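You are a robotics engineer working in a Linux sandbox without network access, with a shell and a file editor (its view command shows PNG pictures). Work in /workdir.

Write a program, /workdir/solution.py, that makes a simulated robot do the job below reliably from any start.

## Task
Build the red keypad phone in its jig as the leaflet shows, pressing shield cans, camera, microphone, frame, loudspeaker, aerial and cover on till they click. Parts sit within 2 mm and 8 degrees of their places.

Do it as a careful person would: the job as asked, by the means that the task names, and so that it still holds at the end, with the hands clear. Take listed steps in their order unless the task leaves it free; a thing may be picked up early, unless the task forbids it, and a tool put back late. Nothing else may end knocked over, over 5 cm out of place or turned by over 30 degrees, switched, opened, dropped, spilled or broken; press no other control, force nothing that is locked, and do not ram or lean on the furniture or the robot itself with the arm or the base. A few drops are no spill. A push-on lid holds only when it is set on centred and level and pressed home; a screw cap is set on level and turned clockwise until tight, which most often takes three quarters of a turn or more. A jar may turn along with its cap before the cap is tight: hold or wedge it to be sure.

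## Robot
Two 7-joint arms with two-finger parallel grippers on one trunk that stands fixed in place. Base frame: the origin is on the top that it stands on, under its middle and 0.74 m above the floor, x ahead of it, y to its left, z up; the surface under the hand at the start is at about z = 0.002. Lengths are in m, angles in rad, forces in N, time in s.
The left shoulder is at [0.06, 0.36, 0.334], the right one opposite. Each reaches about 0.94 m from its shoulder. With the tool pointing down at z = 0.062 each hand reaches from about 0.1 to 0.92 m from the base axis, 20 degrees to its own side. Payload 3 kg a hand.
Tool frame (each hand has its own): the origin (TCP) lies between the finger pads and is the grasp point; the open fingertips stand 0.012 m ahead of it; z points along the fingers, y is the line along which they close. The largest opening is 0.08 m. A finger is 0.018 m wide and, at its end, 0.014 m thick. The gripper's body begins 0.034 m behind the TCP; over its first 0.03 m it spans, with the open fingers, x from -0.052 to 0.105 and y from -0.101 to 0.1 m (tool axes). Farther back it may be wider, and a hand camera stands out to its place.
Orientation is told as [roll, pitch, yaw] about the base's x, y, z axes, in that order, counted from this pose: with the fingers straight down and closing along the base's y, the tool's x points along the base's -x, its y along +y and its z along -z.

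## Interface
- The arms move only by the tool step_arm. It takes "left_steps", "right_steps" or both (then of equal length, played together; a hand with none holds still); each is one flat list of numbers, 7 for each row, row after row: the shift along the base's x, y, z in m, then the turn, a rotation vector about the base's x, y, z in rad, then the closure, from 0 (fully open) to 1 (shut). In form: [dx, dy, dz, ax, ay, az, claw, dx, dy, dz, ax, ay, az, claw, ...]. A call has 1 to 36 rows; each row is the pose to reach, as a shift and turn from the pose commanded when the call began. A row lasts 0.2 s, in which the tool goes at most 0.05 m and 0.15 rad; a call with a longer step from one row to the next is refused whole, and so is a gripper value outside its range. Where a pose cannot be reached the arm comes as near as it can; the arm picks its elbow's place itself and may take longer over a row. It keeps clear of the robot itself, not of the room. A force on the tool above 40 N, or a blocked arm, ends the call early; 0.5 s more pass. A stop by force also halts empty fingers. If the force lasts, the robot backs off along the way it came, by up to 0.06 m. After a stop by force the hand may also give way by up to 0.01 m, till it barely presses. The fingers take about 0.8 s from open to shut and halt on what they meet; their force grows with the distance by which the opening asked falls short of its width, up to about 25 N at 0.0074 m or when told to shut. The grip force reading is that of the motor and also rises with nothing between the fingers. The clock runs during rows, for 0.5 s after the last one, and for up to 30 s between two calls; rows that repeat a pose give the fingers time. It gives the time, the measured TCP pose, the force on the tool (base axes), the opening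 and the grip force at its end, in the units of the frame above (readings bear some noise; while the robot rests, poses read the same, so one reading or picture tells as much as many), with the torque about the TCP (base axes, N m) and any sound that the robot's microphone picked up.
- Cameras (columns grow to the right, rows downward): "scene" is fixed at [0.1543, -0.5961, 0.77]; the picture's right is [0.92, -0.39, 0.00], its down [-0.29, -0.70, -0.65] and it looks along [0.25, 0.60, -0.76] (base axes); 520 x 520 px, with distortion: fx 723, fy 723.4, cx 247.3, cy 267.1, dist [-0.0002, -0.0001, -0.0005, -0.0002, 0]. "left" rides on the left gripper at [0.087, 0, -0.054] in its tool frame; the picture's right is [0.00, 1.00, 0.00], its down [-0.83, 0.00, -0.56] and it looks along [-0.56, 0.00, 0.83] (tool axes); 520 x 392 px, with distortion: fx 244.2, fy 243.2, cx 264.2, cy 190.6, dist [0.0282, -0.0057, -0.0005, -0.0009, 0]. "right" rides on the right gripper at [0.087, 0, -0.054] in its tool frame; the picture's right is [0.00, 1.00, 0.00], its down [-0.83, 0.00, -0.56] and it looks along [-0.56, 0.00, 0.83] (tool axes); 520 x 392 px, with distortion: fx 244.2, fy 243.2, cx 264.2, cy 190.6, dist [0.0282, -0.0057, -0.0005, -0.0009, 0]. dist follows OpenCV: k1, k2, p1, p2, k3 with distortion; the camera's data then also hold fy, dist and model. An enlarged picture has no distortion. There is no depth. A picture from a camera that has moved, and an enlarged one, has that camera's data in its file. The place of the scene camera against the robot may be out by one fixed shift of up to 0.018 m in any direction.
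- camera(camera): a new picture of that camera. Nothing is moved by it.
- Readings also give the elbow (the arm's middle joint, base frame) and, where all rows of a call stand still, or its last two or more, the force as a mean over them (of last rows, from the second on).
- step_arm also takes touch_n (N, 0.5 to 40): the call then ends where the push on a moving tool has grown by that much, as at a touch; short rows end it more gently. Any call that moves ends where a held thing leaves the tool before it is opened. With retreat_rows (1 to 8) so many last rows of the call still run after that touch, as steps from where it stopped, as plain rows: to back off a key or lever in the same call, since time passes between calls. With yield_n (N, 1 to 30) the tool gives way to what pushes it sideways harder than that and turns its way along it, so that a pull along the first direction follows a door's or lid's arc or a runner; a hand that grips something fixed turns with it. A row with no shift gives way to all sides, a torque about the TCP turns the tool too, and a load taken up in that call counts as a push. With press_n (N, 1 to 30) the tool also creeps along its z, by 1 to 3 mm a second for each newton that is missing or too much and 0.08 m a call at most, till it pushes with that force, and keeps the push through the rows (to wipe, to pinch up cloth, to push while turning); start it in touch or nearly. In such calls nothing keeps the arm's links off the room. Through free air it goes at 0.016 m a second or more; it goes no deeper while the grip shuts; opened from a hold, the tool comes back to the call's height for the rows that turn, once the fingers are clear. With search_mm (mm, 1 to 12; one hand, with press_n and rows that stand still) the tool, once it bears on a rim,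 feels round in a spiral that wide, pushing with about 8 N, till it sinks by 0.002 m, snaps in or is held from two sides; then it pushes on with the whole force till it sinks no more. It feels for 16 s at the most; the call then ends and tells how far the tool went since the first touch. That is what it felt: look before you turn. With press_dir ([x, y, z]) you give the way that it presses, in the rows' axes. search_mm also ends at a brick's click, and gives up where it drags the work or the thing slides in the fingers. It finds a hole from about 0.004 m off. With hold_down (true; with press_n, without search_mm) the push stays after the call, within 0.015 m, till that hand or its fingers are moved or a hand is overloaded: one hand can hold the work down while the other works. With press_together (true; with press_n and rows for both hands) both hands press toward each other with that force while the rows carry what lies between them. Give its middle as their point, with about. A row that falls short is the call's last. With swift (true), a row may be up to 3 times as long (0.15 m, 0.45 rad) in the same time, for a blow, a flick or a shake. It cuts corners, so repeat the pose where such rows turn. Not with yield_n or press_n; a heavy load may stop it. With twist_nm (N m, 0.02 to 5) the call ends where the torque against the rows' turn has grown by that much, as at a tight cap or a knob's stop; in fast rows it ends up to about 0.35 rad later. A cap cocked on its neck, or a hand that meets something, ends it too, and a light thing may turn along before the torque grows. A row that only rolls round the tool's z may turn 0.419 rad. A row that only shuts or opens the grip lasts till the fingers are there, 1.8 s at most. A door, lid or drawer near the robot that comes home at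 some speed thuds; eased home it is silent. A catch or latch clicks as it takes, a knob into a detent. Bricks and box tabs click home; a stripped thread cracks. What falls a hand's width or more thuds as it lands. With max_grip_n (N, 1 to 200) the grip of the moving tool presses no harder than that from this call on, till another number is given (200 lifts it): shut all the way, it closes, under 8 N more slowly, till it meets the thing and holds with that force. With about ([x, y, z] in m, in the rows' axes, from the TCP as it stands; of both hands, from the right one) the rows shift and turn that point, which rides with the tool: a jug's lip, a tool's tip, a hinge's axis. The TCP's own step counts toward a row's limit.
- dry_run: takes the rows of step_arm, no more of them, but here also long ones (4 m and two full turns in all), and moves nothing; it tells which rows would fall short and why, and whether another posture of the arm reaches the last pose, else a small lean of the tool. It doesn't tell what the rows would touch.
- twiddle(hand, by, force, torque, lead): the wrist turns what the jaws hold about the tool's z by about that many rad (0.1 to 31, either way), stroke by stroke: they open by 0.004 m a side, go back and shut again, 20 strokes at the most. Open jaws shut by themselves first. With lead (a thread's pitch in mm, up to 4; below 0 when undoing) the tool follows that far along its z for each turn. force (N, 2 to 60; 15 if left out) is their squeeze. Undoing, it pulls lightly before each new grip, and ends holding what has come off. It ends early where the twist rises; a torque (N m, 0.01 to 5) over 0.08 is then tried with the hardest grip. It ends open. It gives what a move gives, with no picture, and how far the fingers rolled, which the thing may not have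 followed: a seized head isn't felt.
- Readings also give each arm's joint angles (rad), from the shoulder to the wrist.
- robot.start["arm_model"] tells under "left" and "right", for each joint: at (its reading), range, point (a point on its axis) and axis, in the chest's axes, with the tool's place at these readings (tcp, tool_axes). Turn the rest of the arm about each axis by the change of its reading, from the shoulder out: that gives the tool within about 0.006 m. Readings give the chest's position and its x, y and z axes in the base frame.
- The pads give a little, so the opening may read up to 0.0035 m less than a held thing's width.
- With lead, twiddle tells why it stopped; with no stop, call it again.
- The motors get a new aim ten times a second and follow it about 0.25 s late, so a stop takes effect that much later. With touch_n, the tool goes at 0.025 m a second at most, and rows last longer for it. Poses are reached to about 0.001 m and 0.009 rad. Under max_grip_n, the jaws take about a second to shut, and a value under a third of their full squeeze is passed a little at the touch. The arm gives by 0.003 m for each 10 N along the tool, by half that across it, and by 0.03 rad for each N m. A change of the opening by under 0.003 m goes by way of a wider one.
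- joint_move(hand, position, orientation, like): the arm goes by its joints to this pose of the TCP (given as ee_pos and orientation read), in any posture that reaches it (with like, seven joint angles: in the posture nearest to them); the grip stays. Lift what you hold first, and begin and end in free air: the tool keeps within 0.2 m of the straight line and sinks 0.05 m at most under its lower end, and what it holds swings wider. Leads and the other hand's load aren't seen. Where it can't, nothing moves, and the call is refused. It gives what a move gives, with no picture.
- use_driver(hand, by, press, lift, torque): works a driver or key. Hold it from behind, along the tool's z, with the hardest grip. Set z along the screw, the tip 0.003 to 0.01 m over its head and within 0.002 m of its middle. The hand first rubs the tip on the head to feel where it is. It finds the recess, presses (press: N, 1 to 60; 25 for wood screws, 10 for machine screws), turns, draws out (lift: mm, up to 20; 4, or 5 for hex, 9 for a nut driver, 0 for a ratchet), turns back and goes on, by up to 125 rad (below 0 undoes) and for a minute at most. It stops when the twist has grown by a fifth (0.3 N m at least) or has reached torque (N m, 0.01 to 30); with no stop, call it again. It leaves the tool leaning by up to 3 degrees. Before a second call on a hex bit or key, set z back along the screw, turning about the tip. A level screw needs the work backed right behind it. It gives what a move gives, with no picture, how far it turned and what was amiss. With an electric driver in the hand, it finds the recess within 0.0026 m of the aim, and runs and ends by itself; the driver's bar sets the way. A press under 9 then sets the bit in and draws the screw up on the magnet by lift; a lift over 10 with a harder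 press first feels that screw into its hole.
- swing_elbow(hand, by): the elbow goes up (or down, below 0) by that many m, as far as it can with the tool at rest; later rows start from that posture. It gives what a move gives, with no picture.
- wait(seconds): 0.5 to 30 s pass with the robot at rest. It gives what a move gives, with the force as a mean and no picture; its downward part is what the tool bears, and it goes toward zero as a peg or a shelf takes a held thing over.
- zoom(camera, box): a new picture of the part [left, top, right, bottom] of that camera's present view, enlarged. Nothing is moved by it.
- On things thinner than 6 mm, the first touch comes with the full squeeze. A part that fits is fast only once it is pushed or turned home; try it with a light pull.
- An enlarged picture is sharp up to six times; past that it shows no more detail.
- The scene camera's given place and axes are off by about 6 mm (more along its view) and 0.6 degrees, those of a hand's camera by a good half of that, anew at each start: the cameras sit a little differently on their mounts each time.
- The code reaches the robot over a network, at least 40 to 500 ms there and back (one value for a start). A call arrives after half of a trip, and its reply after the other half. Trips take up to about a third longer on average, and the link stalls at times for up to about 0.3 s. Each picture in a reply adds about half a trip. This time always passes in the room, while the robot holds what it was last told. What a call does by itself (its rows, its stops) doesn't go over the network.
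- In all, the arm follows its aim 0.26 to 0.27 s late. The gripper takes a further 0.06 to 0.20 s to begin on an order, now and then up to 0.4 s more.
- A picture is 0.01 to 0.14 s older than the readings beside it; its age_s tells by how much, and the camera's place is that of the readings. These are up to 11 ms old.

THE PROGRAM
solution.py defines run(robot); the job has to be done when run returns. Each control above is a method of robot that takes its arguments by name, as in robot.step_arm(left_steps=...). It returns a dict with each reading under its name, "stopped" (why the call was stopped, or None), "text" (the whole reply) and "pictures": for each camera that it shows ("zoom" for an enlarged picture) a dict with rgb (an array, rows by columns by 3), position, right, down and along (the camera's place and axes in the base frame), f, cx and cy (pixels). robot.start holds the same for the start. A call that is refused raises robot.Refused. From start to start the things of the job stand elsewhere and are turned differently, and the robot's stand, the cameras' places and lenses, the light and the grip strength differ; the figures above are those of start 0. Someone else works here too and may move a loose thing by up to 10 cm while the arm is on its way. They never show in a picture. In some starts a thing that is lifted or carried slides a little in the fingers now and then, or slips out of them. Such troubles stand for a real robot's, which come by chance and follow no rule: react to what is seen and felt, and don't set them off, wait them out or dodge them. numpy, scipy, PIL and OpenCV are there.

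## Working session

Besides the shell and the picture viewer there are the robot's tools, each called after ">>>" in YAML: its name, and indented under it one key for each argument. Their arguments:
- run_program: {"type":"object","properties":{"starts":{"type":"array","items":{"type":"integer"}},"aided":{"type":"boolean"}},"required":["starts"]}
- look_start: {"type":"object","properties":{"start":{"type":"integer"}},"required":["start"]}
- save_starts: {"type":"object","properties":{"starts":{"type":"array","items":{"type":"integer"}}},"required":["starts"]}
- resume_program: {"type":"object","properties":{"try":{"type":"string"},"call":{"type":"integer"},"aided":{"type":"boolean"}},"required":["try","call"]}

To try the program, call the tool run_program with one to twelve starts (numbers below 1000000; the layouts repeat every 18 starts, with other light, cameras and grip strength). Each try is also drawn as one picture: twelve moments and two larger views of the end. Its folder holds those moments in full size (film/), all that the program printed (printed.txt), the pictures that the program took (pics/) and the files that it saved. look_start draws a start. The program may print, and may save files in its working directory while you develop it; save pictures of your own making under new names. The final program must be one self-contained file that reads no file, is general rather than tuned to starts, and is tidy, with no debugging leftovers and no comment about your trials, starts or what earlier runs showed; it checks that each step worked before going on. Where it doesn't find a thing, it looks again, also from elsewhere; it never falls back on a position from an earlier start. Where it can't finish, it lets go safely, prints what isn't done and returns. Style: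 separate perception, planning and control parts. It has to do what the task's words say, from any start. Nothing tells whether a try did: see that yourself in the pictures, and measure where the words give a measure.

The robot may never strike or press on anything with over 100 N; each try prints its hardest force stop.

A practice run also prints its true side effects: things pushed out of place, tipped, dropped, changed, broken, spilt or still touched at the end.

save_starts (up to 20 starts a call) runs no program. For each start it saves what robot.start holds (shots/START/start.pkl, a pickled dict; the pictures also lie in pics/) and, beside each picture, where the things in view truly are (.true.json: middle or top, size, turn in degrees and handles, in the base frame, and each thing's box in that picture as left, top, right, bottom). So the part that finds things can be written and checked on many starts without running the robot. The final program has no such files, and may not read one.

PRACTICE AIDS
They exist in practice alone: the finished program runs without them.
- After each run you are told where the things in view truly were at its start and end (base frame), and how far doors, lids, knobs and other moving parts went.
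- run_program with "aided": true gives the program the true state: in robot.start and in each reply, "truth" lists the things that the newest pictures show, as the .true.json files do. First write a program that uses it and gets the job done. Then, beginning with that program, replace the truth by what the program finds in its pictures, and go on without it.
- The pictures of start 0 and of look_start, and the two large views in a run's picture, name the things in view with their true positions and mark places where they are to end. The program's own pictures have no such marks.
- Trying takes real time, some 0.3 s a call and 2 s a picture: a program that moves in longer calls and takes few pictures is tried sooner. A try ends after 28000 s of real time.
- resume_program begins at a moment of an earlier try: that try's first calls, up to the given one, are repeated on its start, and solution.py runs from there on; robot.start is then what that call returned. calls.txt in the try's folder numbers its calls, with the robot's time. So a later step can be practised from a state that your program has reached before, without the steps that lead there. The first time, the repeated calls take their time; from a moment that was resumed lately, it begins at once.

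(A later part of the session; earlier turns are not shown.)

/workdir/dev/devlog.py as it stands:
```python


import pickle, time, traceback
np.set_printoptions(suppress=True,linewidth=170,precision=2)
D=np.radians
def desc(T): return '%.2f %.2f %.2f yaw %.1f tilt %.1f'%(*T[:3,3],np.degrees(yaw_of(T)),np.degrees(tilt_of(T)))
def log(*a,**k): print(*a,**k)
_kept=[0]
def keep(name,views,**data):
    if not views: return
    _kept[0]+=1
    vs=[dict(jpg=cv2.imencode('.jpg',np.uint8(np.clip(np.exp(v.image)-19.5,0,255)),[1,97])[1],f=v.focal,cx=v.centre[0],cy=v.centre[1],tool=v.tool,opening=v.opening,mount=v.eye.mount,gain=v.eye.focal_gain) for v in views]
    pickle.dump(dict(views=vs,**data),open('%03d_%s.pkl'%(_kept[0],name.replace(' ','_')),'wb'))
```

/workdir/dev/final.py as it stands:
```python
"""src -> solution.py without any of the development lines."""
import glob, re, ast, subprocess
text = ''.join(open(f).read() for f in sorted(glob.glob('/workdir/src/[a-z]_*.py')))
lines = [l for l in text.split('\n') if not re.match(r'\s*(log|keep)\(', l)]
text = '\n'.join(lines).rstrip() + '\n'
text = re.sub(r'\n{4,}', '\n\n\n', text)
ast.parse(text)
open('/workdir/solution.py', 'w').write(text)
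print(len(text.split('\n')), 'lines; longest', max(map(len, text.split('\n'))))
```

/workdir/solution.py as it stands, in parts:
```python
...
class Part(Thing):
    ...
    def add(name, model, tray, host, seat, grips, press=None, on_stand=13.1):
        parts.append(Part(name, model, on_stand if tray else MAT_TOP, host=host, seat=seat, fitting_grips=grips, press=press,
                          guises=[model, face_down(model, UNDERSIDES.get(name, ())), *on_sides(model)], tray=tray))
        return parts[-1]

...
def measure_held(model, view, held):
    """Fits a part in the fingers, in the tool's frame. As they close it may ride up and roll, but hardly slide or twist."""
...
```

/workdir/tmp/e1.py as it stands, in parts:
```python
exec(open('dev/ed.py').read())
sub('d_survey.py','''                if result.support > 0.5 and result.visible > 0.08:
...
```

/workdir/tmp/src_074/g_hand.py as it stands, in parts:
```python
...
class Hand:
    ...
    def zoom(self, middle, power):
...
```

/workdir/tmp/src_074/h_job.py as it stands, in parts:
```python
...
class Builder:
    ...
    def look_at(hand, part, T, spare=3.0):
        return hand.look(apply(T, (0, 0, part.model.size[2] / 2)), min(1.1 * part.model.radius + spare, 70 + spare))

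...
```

```bash
cd /workdir && grep -n -B3 -A6 "def in_hand" src/h_job.py; tail -4 src/c_see.py | cat -A | cut -c1-100; grep -n -B3 "^# =====" solution.py | grep -v "=====" | grep -v -E "^[0-9]+-$|^--$|# " | head; python -m pyflakes solution.py 2>&1 | head; sed -n 2004,2036p solution.py
```

```text
178-        log("   RESULT", part.name, (inverse(part.place) @ part.model.turned_to(result.pose, yaw_of(part.place)))[:3, 3], np.degrees(rotvec(inverse(part.place) @ part.model.turned_to(result.pose, yaw_of(part.place)))), "misfit %.2f %.2f" % misfit(part), "sup %.2f like %.2f marks %.2f" % (result.support, result.likeness, result.marks), "|", truth_of(part))
179-        return seen
180-
181:    def in_hand(self, hand, part, held):
182-        """The part's pose in the tool's frame."""
183-        view = self.look_at(hand, part, hand.tool @ held)
184-        result = measure_held(part.model, view, held)
185-        log("   held", (inverse(held) @ result.pose)[:3, 3], np.degrees(rotvec(inverse(held) @ result.pose)), "sup %.2f" % result.support, "w %.2f" % hand.opening)
186-        keep("held_" + part.name, [view], held=held, result=result.pose)
187-        return result.pose
            weight = merit * trace.pixel_size / 0.25 * (alone.support > 0.55)$
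            edges.append((view, model.points[trace.index], pixels, trace.across, weight))$
        unknowns = least_squares(misses, unknowns, loss="soft_l1", x_scale="jac").x$
    return fit(model, place(unknowns), views, 0.7)$
14-from scipy.spatial import cKDTree
15-from scipy.spatial.transform import Rotation
105-    return T
396-}
523-    return jig, [wide, small], parts
613-        return self.sees(points) & test(np.exp(self.sample(self.project(points), 0.8)) - 20)
808-            edges.append((view, model.points[trace.index], pixels, trace.across, weight))
809-        unknowns = least_squares(misses, unknowns, loss="soft_l1", x_scale="jac").x
810-    return fit(model, place(unknowns), views, 0.7)
999-    return replace(best, pose=inverse(view.tool) @ best.pose)
python3.13: No module named pyflakes
        poses = [beside @ flat(0, 0, 0, flip) for flip in (0, np.pi)]
        choice = cheapest([(hand.reluctance, hand, hover(T), T) for T in poses for hand in hands
                           if hand.planner.effort([T]) + hand.planner.effort([shifted(T, shift)]) < 22])
        if choice:
            return choice, shift
    return None, None


def fingertip_on(hands, spot, axis, things, ground):
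    """A hand and its way to just over a spot, for setting the shut fingers on it.

    They stand side by side along the axis, or at need in another way that keeps them clear of the things.
    """
    options = []
    for hand, eighth, lean in itertools.product(hands, range(8), (0, -0.3)):
        yaw = eighth * np.pi / 4 + (np.pi / 2 if axis == ACROSS else 0)
        cost = hand.reluctance + abs(wrap(yaw_of(spot) + yaw - hand.yaw)) / 3 - 12 * lean + 8 * bool(eighth % 4)
        T = leaned(spot @ tool_down(0, 0, TIP + 1.2, yaw), lean, inset=0)
        if eighth % 4 == 0 or depth_in(things, ground, apply(T, finger_points(0, 0))) < -0.7:
            options.append((cost, hand, hover(T), T))
    return cheapest(options)


def from_base(hands, T):
    """The level way to T from the nearest arm's base."""
    return min(((T[:3, 3] - hand.planner.kinematics.shoulder) * [1, 1, 0] for hand in hands), key=np.linalg.norm)


def drift(part, aim, along):
    """The way that a part goes when a finger pushes it along a line through the aim: square to the side that is met."""
    model = part.model
    met = np.argmin(unit((model.rim(part.pose) - aim) * [1, 1, 0]) @ along)
    return -part.pose[:3, :3] @ model.normals[model.owners == 0][met]
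```

```bash
cd /workdir && python - <<'E'
exec(open('dev/ed.py').read())
s=open('src/h_job.py').read()
a=s.index("        view = self.look_at(hand, part, hand.tool @ held)\n")
b=s.index("        return result.pose\n",a)+len("        return result.pose\n")
s=s[:a]+"        return measure_held(part.model, self.look_at(hand, part, hand.tool @ held), held).pose\n"+s[b:]
open('src/h_job.py','w').write(s)
s=open('src/c_see.py').read()
open('src/c_see.py','w').write(s.rstrip('\n')+'\n\n\n')
E
python dev/final.py; python -m py_compile solution.py
python - <<'E'
import ast,re
src=open('/workdir/solution.py').read()
t=ast.parse(src)
names=set()
for n in ast.walk(t):
    if isinstance(n,(ast.FunctionDef,ast.ClassDef)): names.add(n.name)
for n in t.body:
    if isinstance(n,ast.Assign):
        for x in ast.walk(n.targets[0]):
            if isinstance(x,ast.Name): names.add(x.id)
    if isinstance(n,(ast.Import,ast.ImportFrom)):
        for a in n.names: names.add(a.asname or a.name)
for n in sorted(names):
    if len(re.findall(r'\b'+n+r'\b',src))<2: print('unused',n)
# unused locals
for f in ast.walk(t):
    if isinstance(f,ast.FunctionDef):
        st={x.id for x in ast.walk(f) if isinstance(x,ast.Name) and isinstance(x.ctx,ast.Store)}
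        ld={x.id for x in ast.walk(f) if isinstance(x,ast.Name) and isinstance(x.ctx,ast.Load)}
        u=st-ld-{'_'}
        ar={a.arg for a in f.args.args}-ld-{'self','_'}
        if u or ar: print(f.name,u,ar)
E
cp solution.py tmp/final_075.py; cp -r src tmp/src_075
```

```text
2963 lines; longest 135
```

>>> run_program:
  starts: [87,88,89,90,91,92]
  aided: false

```text
start 87: the program ran to its end; ended at 2230 s after 1662 calls; force stops 5, the hardest at 40 N; side effects: none; picture: runs/075_start87/film.png
truly, at the start (base frame, m): front shell middle [0.477, 0.355, 0.006], turned -90.0 degrees; keypad middle [0.276, 0.206, 0.015], turned -69.0 degrees; display middle [0.251, 0.282, 0.015], turned -76.0 degrees; earpiece middle [0.342, -0.071, 0.015], turned -85.0 degrees; circuit board middle [0.225, 0.36, 0.015], turned -70.0 degrees; vibration motor middle [0.303, -0.167, 0.015], turned -85.0 degrees; earphone jack middle [0.307, -0.21, 0.016], turned -85.0 degrees; torch module middle [0.248, -0.077, 0.016], turned -85.0 degrees; sim card middle [0.258, -0.202, 0.013], turned -85.0 degrees; phone battery middle [0.117, -0.06, 0.004], turned 140.0 degrees; large shield can middle [0.395, -0.013, 0.01], turned -9.0 degrees; small shield can middle [0.349, -0.165, 0.012], turned -85.0 degrees; phone camera middle [0.353, -0.207, 0.016], turned -85.0 degrees; inner frame middle [0.408, 0.21, 0.005], turned -5.0 degrees; round loudspeaker middle [0.299, -0.117, 0.016], turned -85.0 degrees; aerial middle [0.253, -0.139, 0.015], turned -85.0 degrees
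truly, at the end (base frame, m): front shell middle [0.315, 0.07, 0.016], turned -90.0 degrees; circuit board middle [0.315, 0.07, 0.019], turned -90.0 degrees; vibration motor middle [0.382, 0.134, 0.01], turned 6.0 degrees; earphone jack middle [0.412, 0.158, 0.004], turned -98.0 degrees; sim card middle [0.3, 0.131, 0.003], turned 2.0 degrees; phone battery middle [0.343, 0.145, 0.011], turned -86.0 degrees; large shield can middle [0.379, 0.133, 0.003], turned -97.0 degrees; inner frame middle [0.361, 0.146, 0.007], turned -86.0 degrees; round loudspeaker middle [0.387, 0.157, 0.01], turned -86.0 degrees; aerial middle [0.307, 0.142, 0.009], turned -85.0 degrees; back cover middle [0.429, 0.219, 0.013], turned -3.0 degrees; microscope head middle [0.315, -0.685, 0.054], turned -6.0 degrees; microscope base middle [0.345, -0.545, 0.019], turned -90.0 degrees
stopped (left hand): the held thing left the tool; the commanded pose is now the measured one
the phone has been shaken
the camera has not gone into its place
the fingers meet something beside the camera
the fingers meet something beside the camera
stopped (right hand): the force on the tool passed its limit at 40 N (the readings are from after the stop); the commanded pose is now the measured one
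the phone has been shaken
the fingers meet something beside the camera
the fingers meet something beside the camera
the camera has moved
the fingers meet something beside the camera
the fingers meet something beside the camera
the fingers meet something beside the camera
stopped (right hand): the force on the tool passed its limit at 40 N (the readings are from after the stop); the commanded pose is now the measured one
the phone has been shaken
stopped (right hand): the force on the tool passed its limit at 40 N (the readings are from after the stop); the commanded pose is now the measured one
the phone has been shaken
the fingers meet something beside the camera
stopped (right hand): the force on the tool passed its limit at 40 N (the readings are from after the stop); the commanded pose is now the measured one
the phone has been shaken
stopped (right hand): the force on the tool passed its limit at 40 N (the readings are from after the stop); the commanded pose is now the measured one
the phone has been shaken
the fingers meet something beside the camera
the fingers meet something beside the camera
the fingers meet something beside the camera
Not fitted: camera, aerial, vibration motor, loudspeaker, torch, earphone jack, battery, back cover

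start 88: the program ran to its end; ended at 1051 s after 974 calls; force stops 0; side effects: none; picture: runs/075_start88/film.png
truly, at the start (base frame, m): front shell middle [0.546, 0.376, 0.006], turned 118.0 degrees; keypad middle [0.218, 0.165, 0.015], turned -94.0 degrees; display middle [0.228, 0.244, 0.015], turned -101.0 degrees; earpiece middle [0.356, -0.022, 0.015], turned -89.0 degrees; circuit board middle [0.238, 0.326, 0.015], turned -95.0 degrees; vibration motor middle [0.311, -0.115, 0.015], turned -89.0 degrees; earphone jack middle [0.312, -0.159, 0.016], turned -89.0 degrees; torch module middle [0.261, -0.022, 0.016], turned -89.0 degrees; sim card middle [0.264, -0.148, 0.013], turned -89.0 degrees; phone battery middle [0.504, -0.202, 0.006], turned 3.0 degrees; large shield can middle [0.11, -0.054, 0.001], turned 110.0 degrees; small shield can middle [0.357, -0.116, 0.012], turned -89.0 degrees; phone camera middle [0.358, -0.158, 0.016], turned -89.0 degrees; inner frame middle [0.456, 0.188, 0.005], turned -23.0 degrees; round loudspeaker middle [0.31, -0.065, 0.016], turned -89.0 degrees; aerial middle [0.263, -0.084, 0.015], turned -89.0 degrees
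truly, at the end (base frame, m): front shell middle [0.315, 0.07, 0.016], turned -90.0 degrees; inner frame middle [0.315, 0.07, 0.022], turned -90.0 degrees; back cover middle [0.315, 0.07, 0.025], turned -90.0 degrees; microscope head middle [0.315, -0.685, 0.054], turned -6.0 degrees; microscope base middle [0.345, -0.545, 0.019], turned -90.0 degrees
The phone is built.

start 89: the program ran to its end; ended at 1012 s after 1002 calls; force stops 0; side effects: none; picture: runs/075_start89/film.png
truly, at the start (base frame, m): front shell middle [0.481, 0.342, 0.006], turned -144.0 degrees; keypad middle [0.271, 0.149, 0.015], turned -79.0 degrees; display middle [0.26, 0.228, 0.015], turned -86.0 degrees; earpiece middle [0.319, -0.127, 0.015], turned -85.0 degrees; circuit board middle [0.249, 0.309, 0.015], turned -80.0 degrees; vibration motor middle [0.281, -0.223, 0.015], turned -85.0 degrees; earphone jack middle [0.285, -0.266, 0.016], turned -85.0 degrees; torch module middle [0.225, -0.133, 0.016], turned -85.0 degrees; sim card middle [0.236, -0.259, 0.013], turned -85.0 degrees; phone battery middle [0.414, -0.266, 0.006], turned 103.0 degrees; large shield can middle [0.397, -0.163, 0.003], turned 35.0 degrees; small shield can middle [0.327, -0.221, 0.012], turned -85.0 degrees; phone camera middle [0.331, -0.263, 0.016], turned -85.0 degrees; inner frame middle [0.426, 0.106, 0.005], turned 8.0 degrees; round loudspeaker middle [0.277, -0.173, 0.016], turned -85.0 degrees; aerial middle [0.231, -0.195, 0.015], turned -85.0 degrees
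truly, at the end (base frame, m): front shell middle [0.315, 0.02, 0.016], turned -90.0 degrees; large shield can middle [0.345, 0.03, 0.02], turned -90.0 degrees; inner frame middle [0.315, 0.02, 0.022], turned -90.0 degrees; back cover middle [0.315, 0.02, 0.025], turned -90.0 degrees; microscope head middle [0.315, -0.735, 0.054], turned -6.0 degrees; gooseneck light middle [0.275, -0.453, 0.048], turned -90.0 degrees; microscope base middle [0.345, -0.595, 0.019], turned -90.0 degrees; pillar middle [0.395, -0.445, 0.086], turned -90.0 degrees; gooseneck light middle [0.335, -0.453, 0.048], turned -90.0 degrees
The phone is built.

start 90: the program ran to its end; ended at 1089 s after 921 calls; force stops 0; side effects: none; picture: runs/075_start90/film.png
truly, at the start (base frame, m): front shell middle [0.536, 0.316, 0.006], turned -115.0 degrees; keypad middle [0.234, 0.167, 0.015], turned -111.0 degrees; display middle [0.267, 0.24, 0.015], turned -118.0 degrees; earpiece middle [0.33, -0.062, 0.015], turned -91.0 degrees; circuit board middle [0.3, 0.315, 0.015], turned -112.0 degrees; vibration motor middle [0.282, -0.153, 0.015], turned -91.0 degrees; earphone jack middle [0.281, -0.197, 0.016], turned -91.0 degrees; torch module middle [0.236, -0.058, 0.016], turned -91.0 degrees; sim card middle [0.233, -0.184, 0.013], turned -91.0 degrees; phone battery middle [0.421, -0.309, 0.006], turned 176.0 degrees; large shield can middle [0.353, -0.278, 0.003], turned -134.0 degrees; small shield can middle [0.328, -0.156, 0.012], turned -91.0 degrees; phone camera middle [0.327, -0.198, 0.016], turned -91.0 degrees; inner frame middle [0.44, 0.156, 0.005], turned -2.0 degrees; round loudspeaker middle [0.283, -0.103, 0.016], turned -91.0 degrees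; aerial middle [0.235, -0.12, 0.015], turned -91.0 degrees
truly, at the end (base frame, m): front shell middle [0.315, 0.02, 0.016], turned -90.0 degrees; inner frame middle [0.315, 0.02, 0.022], turned -90.0 degrees; back cover middle [0.315, 0.02, 0.025], turned -90.0 degrees; pillar middle [0.395, -0.445, 0.086], turned -90.0 degrees; gooseneck light middle [0.335, -0.454, 0.048], turned -90.0 degrees; gooseneck light middle [0.275, -0.454, 0.048], turned -90.0 degrees; microscope base middle [0.345, -0.595, 0.019], turned -90.0 degrees; peg rack middle [0.335, -0.445, 0.013], turned -90.0 degrees; microscope head middle [0.315, -0.735, 0.054], turned -6.0 degrees; eyecup middle [0.485, -0.505, 0.012], turned -90.0 degrees; clamp knob middle [0.365, -0.35, 0.014], turned -90.0 degrees
The phone is built.

start 91: the program ran to its end; ended at 1456 s after 1269 calls; force stops 2, the hardest at 40 N; side effects: none; picture: runs/075_start91/film.png
truly, at the start (base frame, m): front shell middle [0.519, 0.313, 0.006], turned 101.0 degrees; keypad middle [0.148, 0.08, 0.015], turned -116.0 degrees; display middle [0.188, 0.15, 0.014], turned -123.0 degrees; earpiece middle [0.356, -0.1, 0.015], turned -89.0 degrees; circuit board middle [0.228, 0.222, 0.015], turned -117.0 degrees; vibration motor middle [0.311, -0.193, 0.015], turned -89.0 degrees; earphone jack middle [0.311, -0.237, 0.016], turned -89.0 degrees; torch module middle [0.262, -0.099, 0.016], turned -89.0 degrees; sim card middle [0.261, -0.226, 0.016], turned -87.0 degrees; phone battery middle [0.144, -0.097, 0.004], turned 80.0 degrees; large shield can middle [0.246, -0.237, 0.01], turned 130.0 degrees; small shield can middle [0.357, -0.194, 0.012], turned -89.0 degrees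; phone camera middle [0.357, -0.236, 0.016], turned -89.0 degrees; inner frame middle [0.453, 0.111, 0.005], turned 149.0 degrees; round loudspeaker middle [0.31, -0.143, 0.016], turned -89.0 degrees; aerial middle [0.262, -0.161, 0.015], turned -89.0 degrees
truly, at the end (base frame, m): front shell middle [0.315, 0.02, 0.016], turned -90.0 degrees; circuit board middle [0.315, 0.02, 0.019], turned -90.0 degrees; vibration motor middle [0.311, -0.193, 0.015], turned -89.0 degrees; earphone jack middle [0.311, -0.237, 0.016], turned -89.0 degrees; torch module middle [0.262, -0.099, 0.016], turned -89.0 degrees; sim card middle [0.345, 0.185, 0.002], turned 0.0 degrees; phone battery middle [0.144, -0.097, 0.004], turned 80.0 degrees; phone camera middle [0.365, 0.02, 0.021], turned -89.0 degrees; inner frame middle [0.315, 0.02, 0.022], turned -90.0 degrees; round loudspeaker middle [0.31, -0.143, 0.016], turned -89.0 degrees; aerial middle [0.261, 0.02, 0.024], turned -90.0 degrees; back cover middle [0.453, -0.052, 0.008], turned 14.0 degrees; microscope head middle [0.315, -0.735, 0.054], turned -6.0 degrees; gooseneck light middle [0.275, -0.454, 0.048], turned -90.0 degrees; microscope base middle [0.345, -0.595, 0.019], turned -90.0 degrees; pillar middle [0.395, -0.445, 0.086], turned -90.0 degrees
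stopped (right hand): the held thing left the tool; the commanded pose is now the measured one
the fingers meet something beside the SIM card
the microphone has not gone into its place
stopped (right hand): the held thing left the tool; the commanded pose is now the measured one
the inner frame is not in the fingers
the aerial has not clicked
the aerial has not clicked
the aerial has not clicked
the aerial has not clicked
the phone has been shaken
the aerial has not clicked
the aerial has not clicked
the aerial has not gone into its place
stopped (left hand): the held thing left the tool; the commanded pose is now the measured one
the phone has been shaken
the aerial has not clicked
the aerial has not clicked
the aerial has not clicked
the aerial has not clicked
the phone has been shaken
the aerial has not gone into its place
the aerial has moved
the aerial has moved
the aerial has moved
Not fitted: aerial, vibration motor, loudspeaker, SIM card, torch, earphone jack, battery, back cover

start 92: the program ran to its end; ended at 1305 s after 990 calls; force stops 0; side effects: none; picture: runs/075_start92/film.png
truly, at the start (base frame, m): front shell middle [0.45, 0.524, 0.004], turned 90.0 degrees; keypad middle [0.308, 0.24, 0.015], turned -87.0 degrees; display middle [0.308, 0.32, 0.015], turned -94.0 degrees; earpiece middle [0.291, 0.003, 0.015], turned -91.0 degrees; circuit board middle [0.308, 0.402, 0.015], turned -88.0 degrees; vibration motor middle [0.243, -0.088, 0.015], turned -91.0 degrees; earphone jack middle [0.243, -0.132, 0.016], turned -91.0 degrees; torch module middle [0.197, 0.006, 0.016], turned -91.0 degrees; sim card middle [0.195, -0.12, 0.013], turned -91.0 degrees; phone battery middle [0.405, -0.091, 0.006], turned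 70.0 degrees; large shield can middle [0.375, 0.2, 0.006], turned 179.0 degrees; small shield can middle [0.289, -0.091, 0.012], turned -91.0 degrees; phone camera middle [0.289, -0.133, 0.016], turned -91.0 degrees; microphone middle [0.245, 0.007, 0.014], turned -91.0 degrees; inner frame middle [0.443, 0.187, 0.005], turned -15.0 degrees; round loudspeaker middle [0.244, -0.039, 0.016], turned -91.0 degrees
truly, at the end (base frame, m): front shell middle [0.315, 0.12, 0.016], turned -90.0 degrees; circuit board middle [0.315, 0.12, 0.019], turned -90.0 degrees; inner frame middle [0.315, 0.12, 0.022], turned -90.0 degrees; back cover middle [0.315, 0.12, 0.025], turned -90.0 degrees; microscope head middle [0.315, -0.635, 0.054], turned -6.0 degrees; ribbed parts mat middle [0.308, 0.318, 0.008], turned -90.0 degrees; focus bracket middle [0.36, -0.756, 0.025], turned -84.0 degrees
The phone is built.
```

View /workdir/runs/075_start87/film.png

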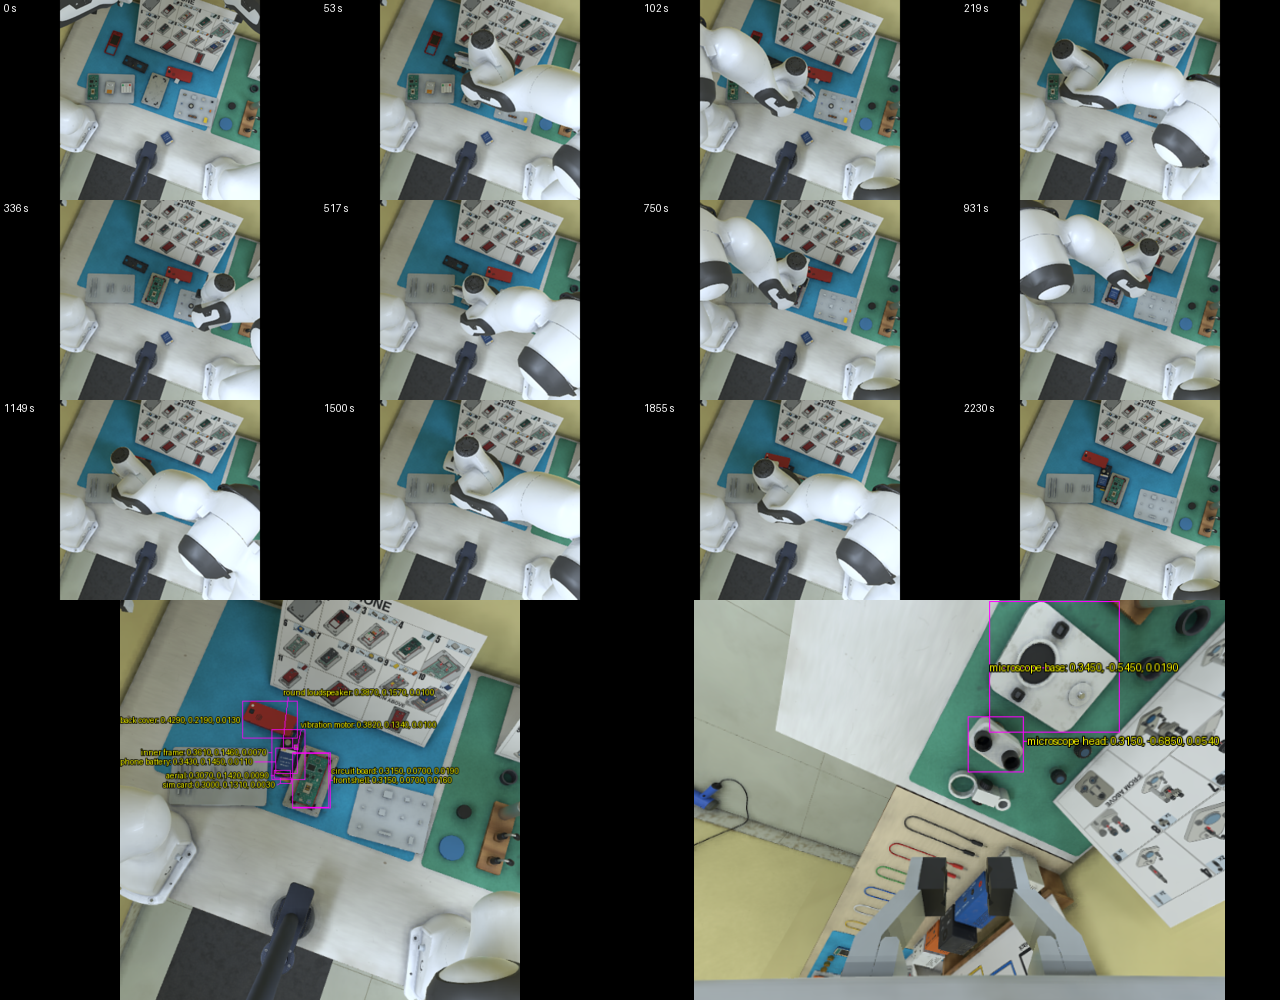

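```bash
cd /workdir; ls runs/075_start87 | head; ls runs/075_start87/pics | wc -l; grep -n -i -E "snap|pop|thud|stopp|left the|click" runs/075_start87/calls.txt | cut -c1-200 | head -40; head -3 runs/075_start87/calls.txt | cut -c1-300; cat dev/build.sh
```

```text
calls.txt
film
film.png
pics
printed.txt
solution.py
1144
1 1.3 s step_arm
2 3.4 s step_arm
3 6.9 s joint_move
#!/bin/bash
# dev/build.sh [extra.py] : src + dev helpers + extras -> solution.py.  R=runs/NNN_startK/state_CALL.pk dev/build.sh resumes from that checkpoint
cd /workdir; cat src/[a-z]_*.py dev/devlog.py dev/devrun.py "$@" > solution.py
if [ -n "$R" ]; then echo "RESUME = '/workdir/$R'" >> solution.py; fi
python -m py_compile solution.py; python -m pyflakes solution.py 2>/dev/null | grep -v redefinition | head
```

```bash
cd /workdir; ls runs/075_start87/film; awk '$2>880 && $2<1060' runs/075_start87/calls.txt | awk '{printf "%s:%s:%s ", $1,$2,substr($4,1,5)}'; echo; ls runs/075_start87/pics | sed -n '1,4p'; ls runs/075_start87/pics | grep json | awk -F_ '$1>840 && $1<1000' | tr '\n' ' '; cat dev/devrun.py
```

```text
00_0s.png
01_53s.png
02_102s.png
03_219s.png
04_336s.png
05_517s.png
06_750s.png
07_931s.png
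08_1149s.png
09_1500s.png
10_1855s.png
11_2230s.png
908:883.6:joint 909:884.6:wait 910:884.7:zoom 911:887.5:joint 912:888.5:wait 913:888.6:zoom 914:890.4:joint 915:891.5:joint 916:892.5:step_ 917:893.5:joint 918:894.3:joint 919:895.1:joint 920:895.1:zoom 921:895.2:zoom 922:897.7:step_ 923:898.5:joint 924:899.4:joint 925:899.5:zoom 926:901.5:joint 927:902.9:joint 928:903.9:joint 929:904.7:joint 930:904.8:zoom 931:905.7:joint 932:906.5:joint 933:906.5:zoom 934:907.4:joint 935:908.2:joint 936:909.0:joint 937:909.8:joint 938:909.9:zoom 939:910.7:joint 940:911.5:joint 941:911.6:zoom 942:912.5:joint 943:913.3:joint 944:913.4:zoom 945:914.2:joint 946:915.0:joint 947:915.1:zoom 948:916.0:joint 949:916.8:joint 950:916.9:zoom 951:917.9:step_ 952:918.8:joint 953:919.8:step_ 954:919.8:zoom 955:919.9:zoom 956:922.1:joint 957:923.2:wait 958:923.2:zoom 959:923.3:zoom 960:925.9:joint 961:927.0:wait 962:927.0:zoom 963:928.2:joint 964:929.3:wait 965:929.4:zoom 966:931.2:joint 967:932.1:joint 968:933.0:joint 969:933.8:joint 970:933.8:zoom 971:933.9:zoom 972:936.3:step_ 973:937.1:joint 974:938.0:joint 975:938.1:zoom 976:941.4:joint 977:944.4:joint 978:945.6:step_ 979:947.1:joint 980:948.1:wait 981:948.2:zoom 982:949.7:joint 983:950.8:wait 984:950.9:zoom 985:955.2:joint 986:956.4:step_ 987:957.2:joint 988:958.0:joint 989:958.8:joint 990:958.9:zoom 991:959.0:zoom 992:962.2:step_ 993:963.1:joint 994:963.9:joint 995:964.0:zoom 996:967.2:joint 997:968.6:joint 998:968.7:zoom 999:969.9:joint 1000:970.7:joint 1001:971.5:joint 1002:972.3:joint 1003:973.1:joint 1004:973.9:joint 1005:974.7:joint 1006:975.5:joint 1007:976.3:joint 1008:977.1:joint 1009:977.9:joint 1010:978.7:joint 1011:979.5:joint 1012:980.3:joint 1013:981.1:joint 1014:981.9:joint 1015:982.7:joint 1016:983.5:joint 1017:984.3:joint 1018:985.1:joint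 1019:985.1:zoom 1020:986.5:step_ 1021:987.3:joint 1022:988.2:joint 1023:989.4:step_ 1024:990.7:joint 1025:991.8:wait 1026:991.8:zoom 1027:992.0:zoom 1028:993.7:joint 1029:994.8:wait 1030:994.9:zoom 1031:995.0:zoom 1032:1000.3:joint 1033:1001.3:wait 1034:1001.4:zoom 1035:1003.2:joint 1036:1004.3:wait 1037:1004.4:zoom 1038:1010.6:joint 1039:1011.6:wait 1040:1011.7:zoom 1041:1014.6:joint 1042:1015.7:wait 1043:1015.8:zoom 1044:1015.9:zoom 1045:1016.0:zoom 1046:1016.1:zoom 1047:1016.2:zoom 1048:1018.6:joint 1049:1019.6:wait 1050:1019.7:zoom 1051:1019.8:zoom 1052:1019.9:zoom 1053:1020.0:zoom 1054:1020.1:zoom 1055:1022.5:joint 1056:1023.6:wait 1057:1023.7:zoom 1058:1023.8:zoom 1059:1023.9:zoom 1060:1024.0:zoom 1061:1024.1:zoom 1062:1026.3:joint 1063:1027.4:wait 1064:1027.4:zoom 1065:1027.5:zoom 1066:1027.6:zoom 1067:1027.7:zoom 1068:1027.8:zoom 1069:1030.4:joint 1070:1031.4:wait 1071:1031.5:zoom 1072:1031.6:zoom 1073:1031.7:zoom 1074:1031.8:zoom 1075:1031.9:zoom 1076:1034.1:joint 1077:1035.9:joint 1078:1038.1:joint 1079:1039.2:wait 1080:1039.3:zoom 1081:1039.4:zoom 1082:1039.5:zoom 1083:1039.6:zoom 1084:1039.7:zoom 1085:1042.3:joint 1086:1043.3:wait 1087:1043.4:zoom 1088:1043.5:zoom 1089:1043.6:zoom 1090:1043.7:zoom 1091:1043.8:zoom 1092:1050.5:joint 1093:1051.6:wait 1094:1051.7:zoom 1095:1053.2:joint 1096:1054.2:wait 1097:1054.3:zoom 
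000_left.json
000_left.png
000_right.json
000_right.png
847_zoom.json 848_zoom.json 851_zoom.json 852_zoom.json 855_zoom.json 858_zoom.json 864_zoom.json 865_zoom.json 870_zoom.json 873_zoom.json 876_zoom.json 881_zoom.json 882_zoom.json 885_zoom.json 886_zoom.json 889_zoom.json 892_zoom.json 898_zoom.json 899_zoom.json 903_zoom.json 906_zoom.json 912_zoom.json 915_zoom.json 920_zoom.json 921_zoom.json 924_zoom.json 925_zoom.json 928_zoom.json 931_zoom.json 937_zoom.json 938_zoom.json 942_zoom.json 945_zoom.json 948_zoom.json 953_zoom.json 954_zoom.json 957_zoom.json 958_zoom.json 962_zoom.json 965_zoom.json 972_zoom.json 973_zoom.json 977_zoom.json 982_zoom.json 985_zoom.json 990_zoom.json 993_zoom.json 996_zoom.json 999_zoom.json 
# ---- dev only: checkpoints and resuming ----
import copy, zlib
RESUME = None
_calls = [0]
_call = Link.call
def _counted(self, control, **a):
    r = _call(self, control, **a); _calls[0] += 1
    if r.get('heard'): log('      heard', r['heard'], 'at call', _calls[0], control)
    if r.get('stopped'): log('      stopped', r['stopped'], 'at call', _calls[0], control)
    for t in r.get('truth') or []: TRUTH[t['name']] = t
    return r
TRUTH = {}
_TN = {'torch': 'torch module', 'SIM card': 'sim card', 'battery': 'phone battery', 'camera': 'phone camera', 'loudspeaker': 'round loudspeaker'}
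def truth_of(part):
    t = TRUTH.get(_TN.get(part.name, part.name))
    return t and 'true %s yaw %s tilt %s' % (np.round(np.array(t['centre']) * 1000).astype(int), t['yaw'], t['tilt'])
Link.call = _counted
_install = Builder.install
def _save(b):
    things = [b.bench.jig, *b.bench.trays, *b.bench.parts]
    g = b.bench.ground
    st = dict(calls=_calls[0], start={k: v for k, v in b.start.items() if k != 'pictures'}, sounds=b.link.sounds,
              reply={k: v for k, v in b.link.reply.items() if k != 'pictures'},
              things={t.name: {k: v for k, v in vars(t).items() if k in ('pose', 'leads', 'fitted', 'failed_grasps', 'placed', 'clicked', 'presses', 'doubts', 'nudges', 'misses', 'hauled', 'shaken', 'tries', 'handled')} for t in things},
              guise={t.name: [g is t.model for g in t.guises].index(True) for t in b.bench.parts},
              stands=[([t.name for t in b.bench.parts if any(g is m for g in t.guises)][0], T) for m, T in b.bench.stands],
              ground=(g.blue, g.green, g.blue_mat, g.green_mat), room=(b.room.far_wall, b.room.left_wall, b.room.heights.astype('f4')),
              hands=[dict(eye=vars(h.eye), other=h.planner.other, asked_opening=h.asked_opening, reluctance=h.reluctance, unfit=h in b.arms.unfit) for h in b.arms.hands])
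    open('state_%04d.pk' % _calls[0], 'wb').write(zlib.compress(pickle.dumps(st), 1))
def _saving(self, part):
    _save(self); log(' -- try', part.name, truth_of(part), 'call', _calls[0], 'real %.0f' % (time.time() - _t0))
    return _install(self, part)
Builder.install = _saving
_init = Builder.__init__
def _keeping(self, robot):
    _init(self, robot); self.start = robot.start
Builder.__init__ = _keeping
_t0 = time.time()
def restore(path, robot=None):
    st = pickle.loads(zlib.decompress(open(path, 'rb').read()))
    class R: start = dict(st['start'], pictures={'scene': {'position': [.1543, -.5961, .77]}})
    b = Builder(R); b.link.robot = robot; b.link.reply = st['reply']; b.link.sounds = set() if isinstance(st['sounds'], list) else st['sounds']; _calls[0] = st['calls']
    things = {t.name: t for t in [b.bench.jig, *b.bench.trays, *b.bench.parts]}
    for n, d in st['things'].items(): vars(things[n]).update(d)
    for p in b.bench.parts:
        if isinstance(p.misses, int): p.misses = []; p.handled = p.tries > 1
    for n, i in st.get('guise', {}).items(): things[n].model = things[n].guises[i]
    b.bench.stands = [(things[n].guises[0], T) for n, T in st['stands']]
    g = b.bench.ground = Ground([]) if False else Ground.__new__(Ground)
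    g.points = np.dstack([np.moveaxis(np.indices(g.SHAPE), 0, -1) * g.CELL + g.CORNER, np.full(g.SHAPE, MAT_TOP)])
    g.blue, g.green, g.blue_mat, g.green_mat = st['ground']; b.room.furnish(*st['room'])
    for h, d in zip(b.arms.hands, st['hands']):
        vars(h.eye).update(d['eye']); h.planner.other = d['other']; h.asked_opening = d['asked_opening']; h.reluctance = d['reluctance']
        if d['unfit']: b.arms.unfit.append(h)
    b.arms.choose_parking(b.bench.jig.pose[:2, 3]); b.arms.working = min(b.arms.hands, key=lambda h: h.reluctance)
    for p in b.bench.parts: p.clicked, p.placed = p.clicked or p.fitted, p.placed or p.fitted
    return b
_run = run
def run(robot):
    if not RESUME: return _run(robot)
    b = restore(RESUME, robot); b.build(); b.finish()
```

```bash
cd /workdir && cat dev/devlog.py; cat dev/off.py; cat dev/ed.py
```

```text
import pickle, time, traceback
np.set_printoptions(suppress=True,linewidth=170,precision=2)
D=np.radians
def desc(T): return '%.2f %.2f %.2f yaw %.1f tilt %.1f'%(*T[:3,3],np.degrees(yaw_of(T)),np.degrees(tilt_of(T)))
def log(*a,**k): print(*a,**k)
_kept=[0]
def keep(name,views,**data):
    if not views: return
    _kept[0]+=1
    vs=[dict(jpg=cv2.imencode('.jpg',np.uint8(np.clip(np.exp(v.image)-19.5,0,255)),[1,97])[1],f=v.focal,cx=v.centre[0],cy=v.centre[1],tool=v.tool,opening=v.opening,mount=v.eye.mount,gain=v.eye.focal_gain) for v in views]
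    pickle.dump(dict(views=vs,**data),open('%03d_%s.pkl'%(_kept[0],name.replace(' ','_')),'wb'))
# offline: restore a checkpoint
exec(open('/workdir/dev/lib.py').read())
exec(open('/workdir/dev/devrun.py').read())
def state(k,which=-1):
    fs=sorted(glob.glob(f'/workdir/runs/03[46]_start{k}/state_*.pk'))+sorted(glob.glob(f'/workdir/runs/039_start{k}/state_*.pk'))
    return restore(fs[which]) if fs else None
def sub(f,a,b,n=1):
    f='/workdir/src/'+f if '/' not in f else f
    s=open(f).read(); assert a in s,(f,a); open(f,'w').write(s.replace(a,b) if n==0 else s.replace(a,b,n))
def cut(f,a,b,new):
    f='/workdir/src/'+f if '/' not in f else f
    s=open(f).read(); i=s.index(a); j=len(s) if b is None else s.index(b,i); open(f,'w').write(s[:i]+new+s[j:])
```

```bash
cd /workdir && cat > tmp/mont.py <<'E'
import sys,glob,os,cv2,numpy as np
d,a,b=sys.argv[1],int(sys.argv[2]),int(sys.argv[3]); cols=int(sys.argv[4]) if len(sys.argv)>4 else 5
fs=sorted([(int(os.path.basename(f).split('_')[0]),f) for f in glob.glob(f'runs/{d}/pics/*zoom.png')])
fs=[x for x in fs if a<=x[0]<=b][::int(sys.argv[5]) if len(sys.argv)>5 else 1]
w=1500//cols;h=w*392//520
ims=[]
for n,f in fs:
    im=cv2.resize(cv2.imread(f),(w,h),interpolation=cv2.INTER_AREA); cv2.putText(im,str(n),(3,18),0,.6,(0,255,255),2); ims.append(im)
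while len(ims)%cols: ims.append(np.zeros_like(ims[0]))
cv2.imwrite('tmp/a.png',np.vstack([np.hstack(ims[i:i+cols]) for i in range(0,len(ims),cols)]))
print([n for n,_ in fs])
E
python tmp/mont.py 075_start87 945 1045 5; ls runs/075_start87/pics | grep json | tail -3; tail -3 runs/075_start87/calls.txt
```

```text
[945, 948, 953, 954, 957, 958, 962, 965, 972, 973, 977, 982, 985, 990, 993, 996, 999, 1002, 1006, 1007, 1010, 1011, 1014, 1017, 1023, 1024, 1028, 1034, 1037, 1043, 1044]
993_zoom.json
996_zoom.json
999_zoom.json
1660 2223.3 s joint_move
1661 2227.1 s joint_move
1662 2230.2 s joint_move
```

View /workdir/tmp/a.png

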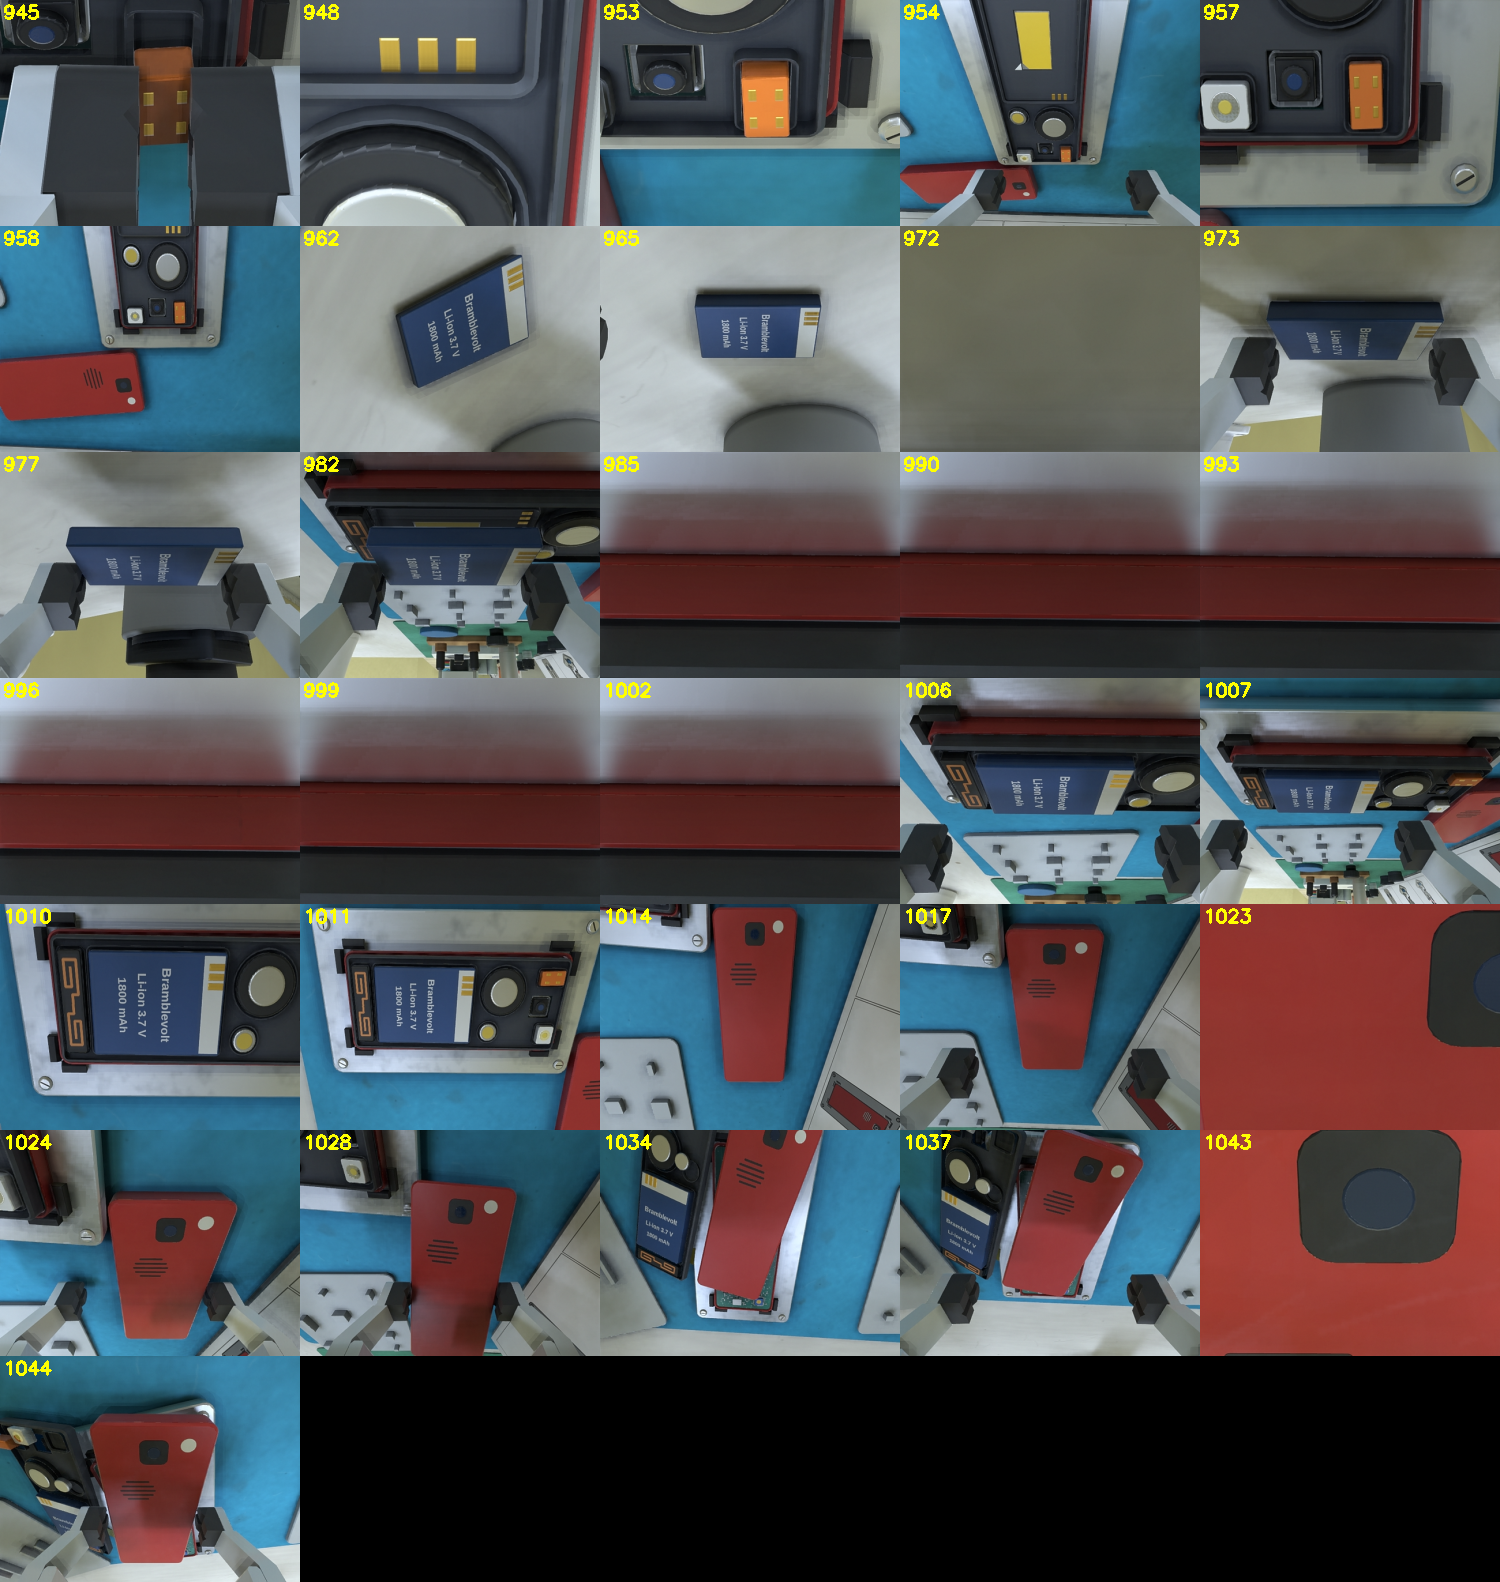

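```bash
cd /workdir && python - <<'E'
import glob,os,json,numpy as np
for d,a,b in (('075_start87',1017,1040),):
    for f in sorted(glob.glob(f'runs/{d}/pics/*zoom.json'),key=lambda f:int(os.path.basename(f).split('_')[0])):
        n=int(os.path.basename(f).split('_')[0])
        if a<=n<=b:
            j=json.load(open(f)); print(n,np.round(np.array(j['position'])*1000,1),np.round(j['right'],2),np.round(j['along'],2))
E
ls runs/075_start91/film; python tmp/mont.py 075_start91 560 1000 8 3
```

```text
1017 [422.2  85.2 117.1] [ 1.    0.08 -0.  ] [ 0.04 -0.56 -0.83]
1023 [412.5  73.7  72. ] [ 1.    0.08 -0.  ] [ 0.04 -0.56 -0.83]
1024 [412.4  73.7  72. ] [ 1.    0.08 -0.  ] [ 0.04 -0.56 -0.83]
1028 [413.5  74.3 103.1] [ 1.    0.08 -0.  ] [ 0.04 -0.56 -0.83]
1034 [375.6  69.8 219.4] [ 0.07 -1.   -0.  ] [-0.56 -0.04 -0.83]
1037 [420.8  79.2 129.1] [ 0.07 -1.   -0.  ] [-0.56 -0.04 -0.83]
00_0s.png
01_45s.png
02_94s.png
03_162s.png
04_229s.png
05_319s.png
06_518s.png
07_708s.png
08_874s.png
09_1019s.png
10_1253s.png
11_1456s.png
[560, 569, 576, 586, 596, 607, 612, 627, 634, 645, 655, 664, 678, 685, 696, 708, 719, 730, 743, 758, 768, 778, 789, 808, 822, 830, 840, 849, 858, 874, 879, 898, 909, 926, 931, 953, 971, 996]
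```

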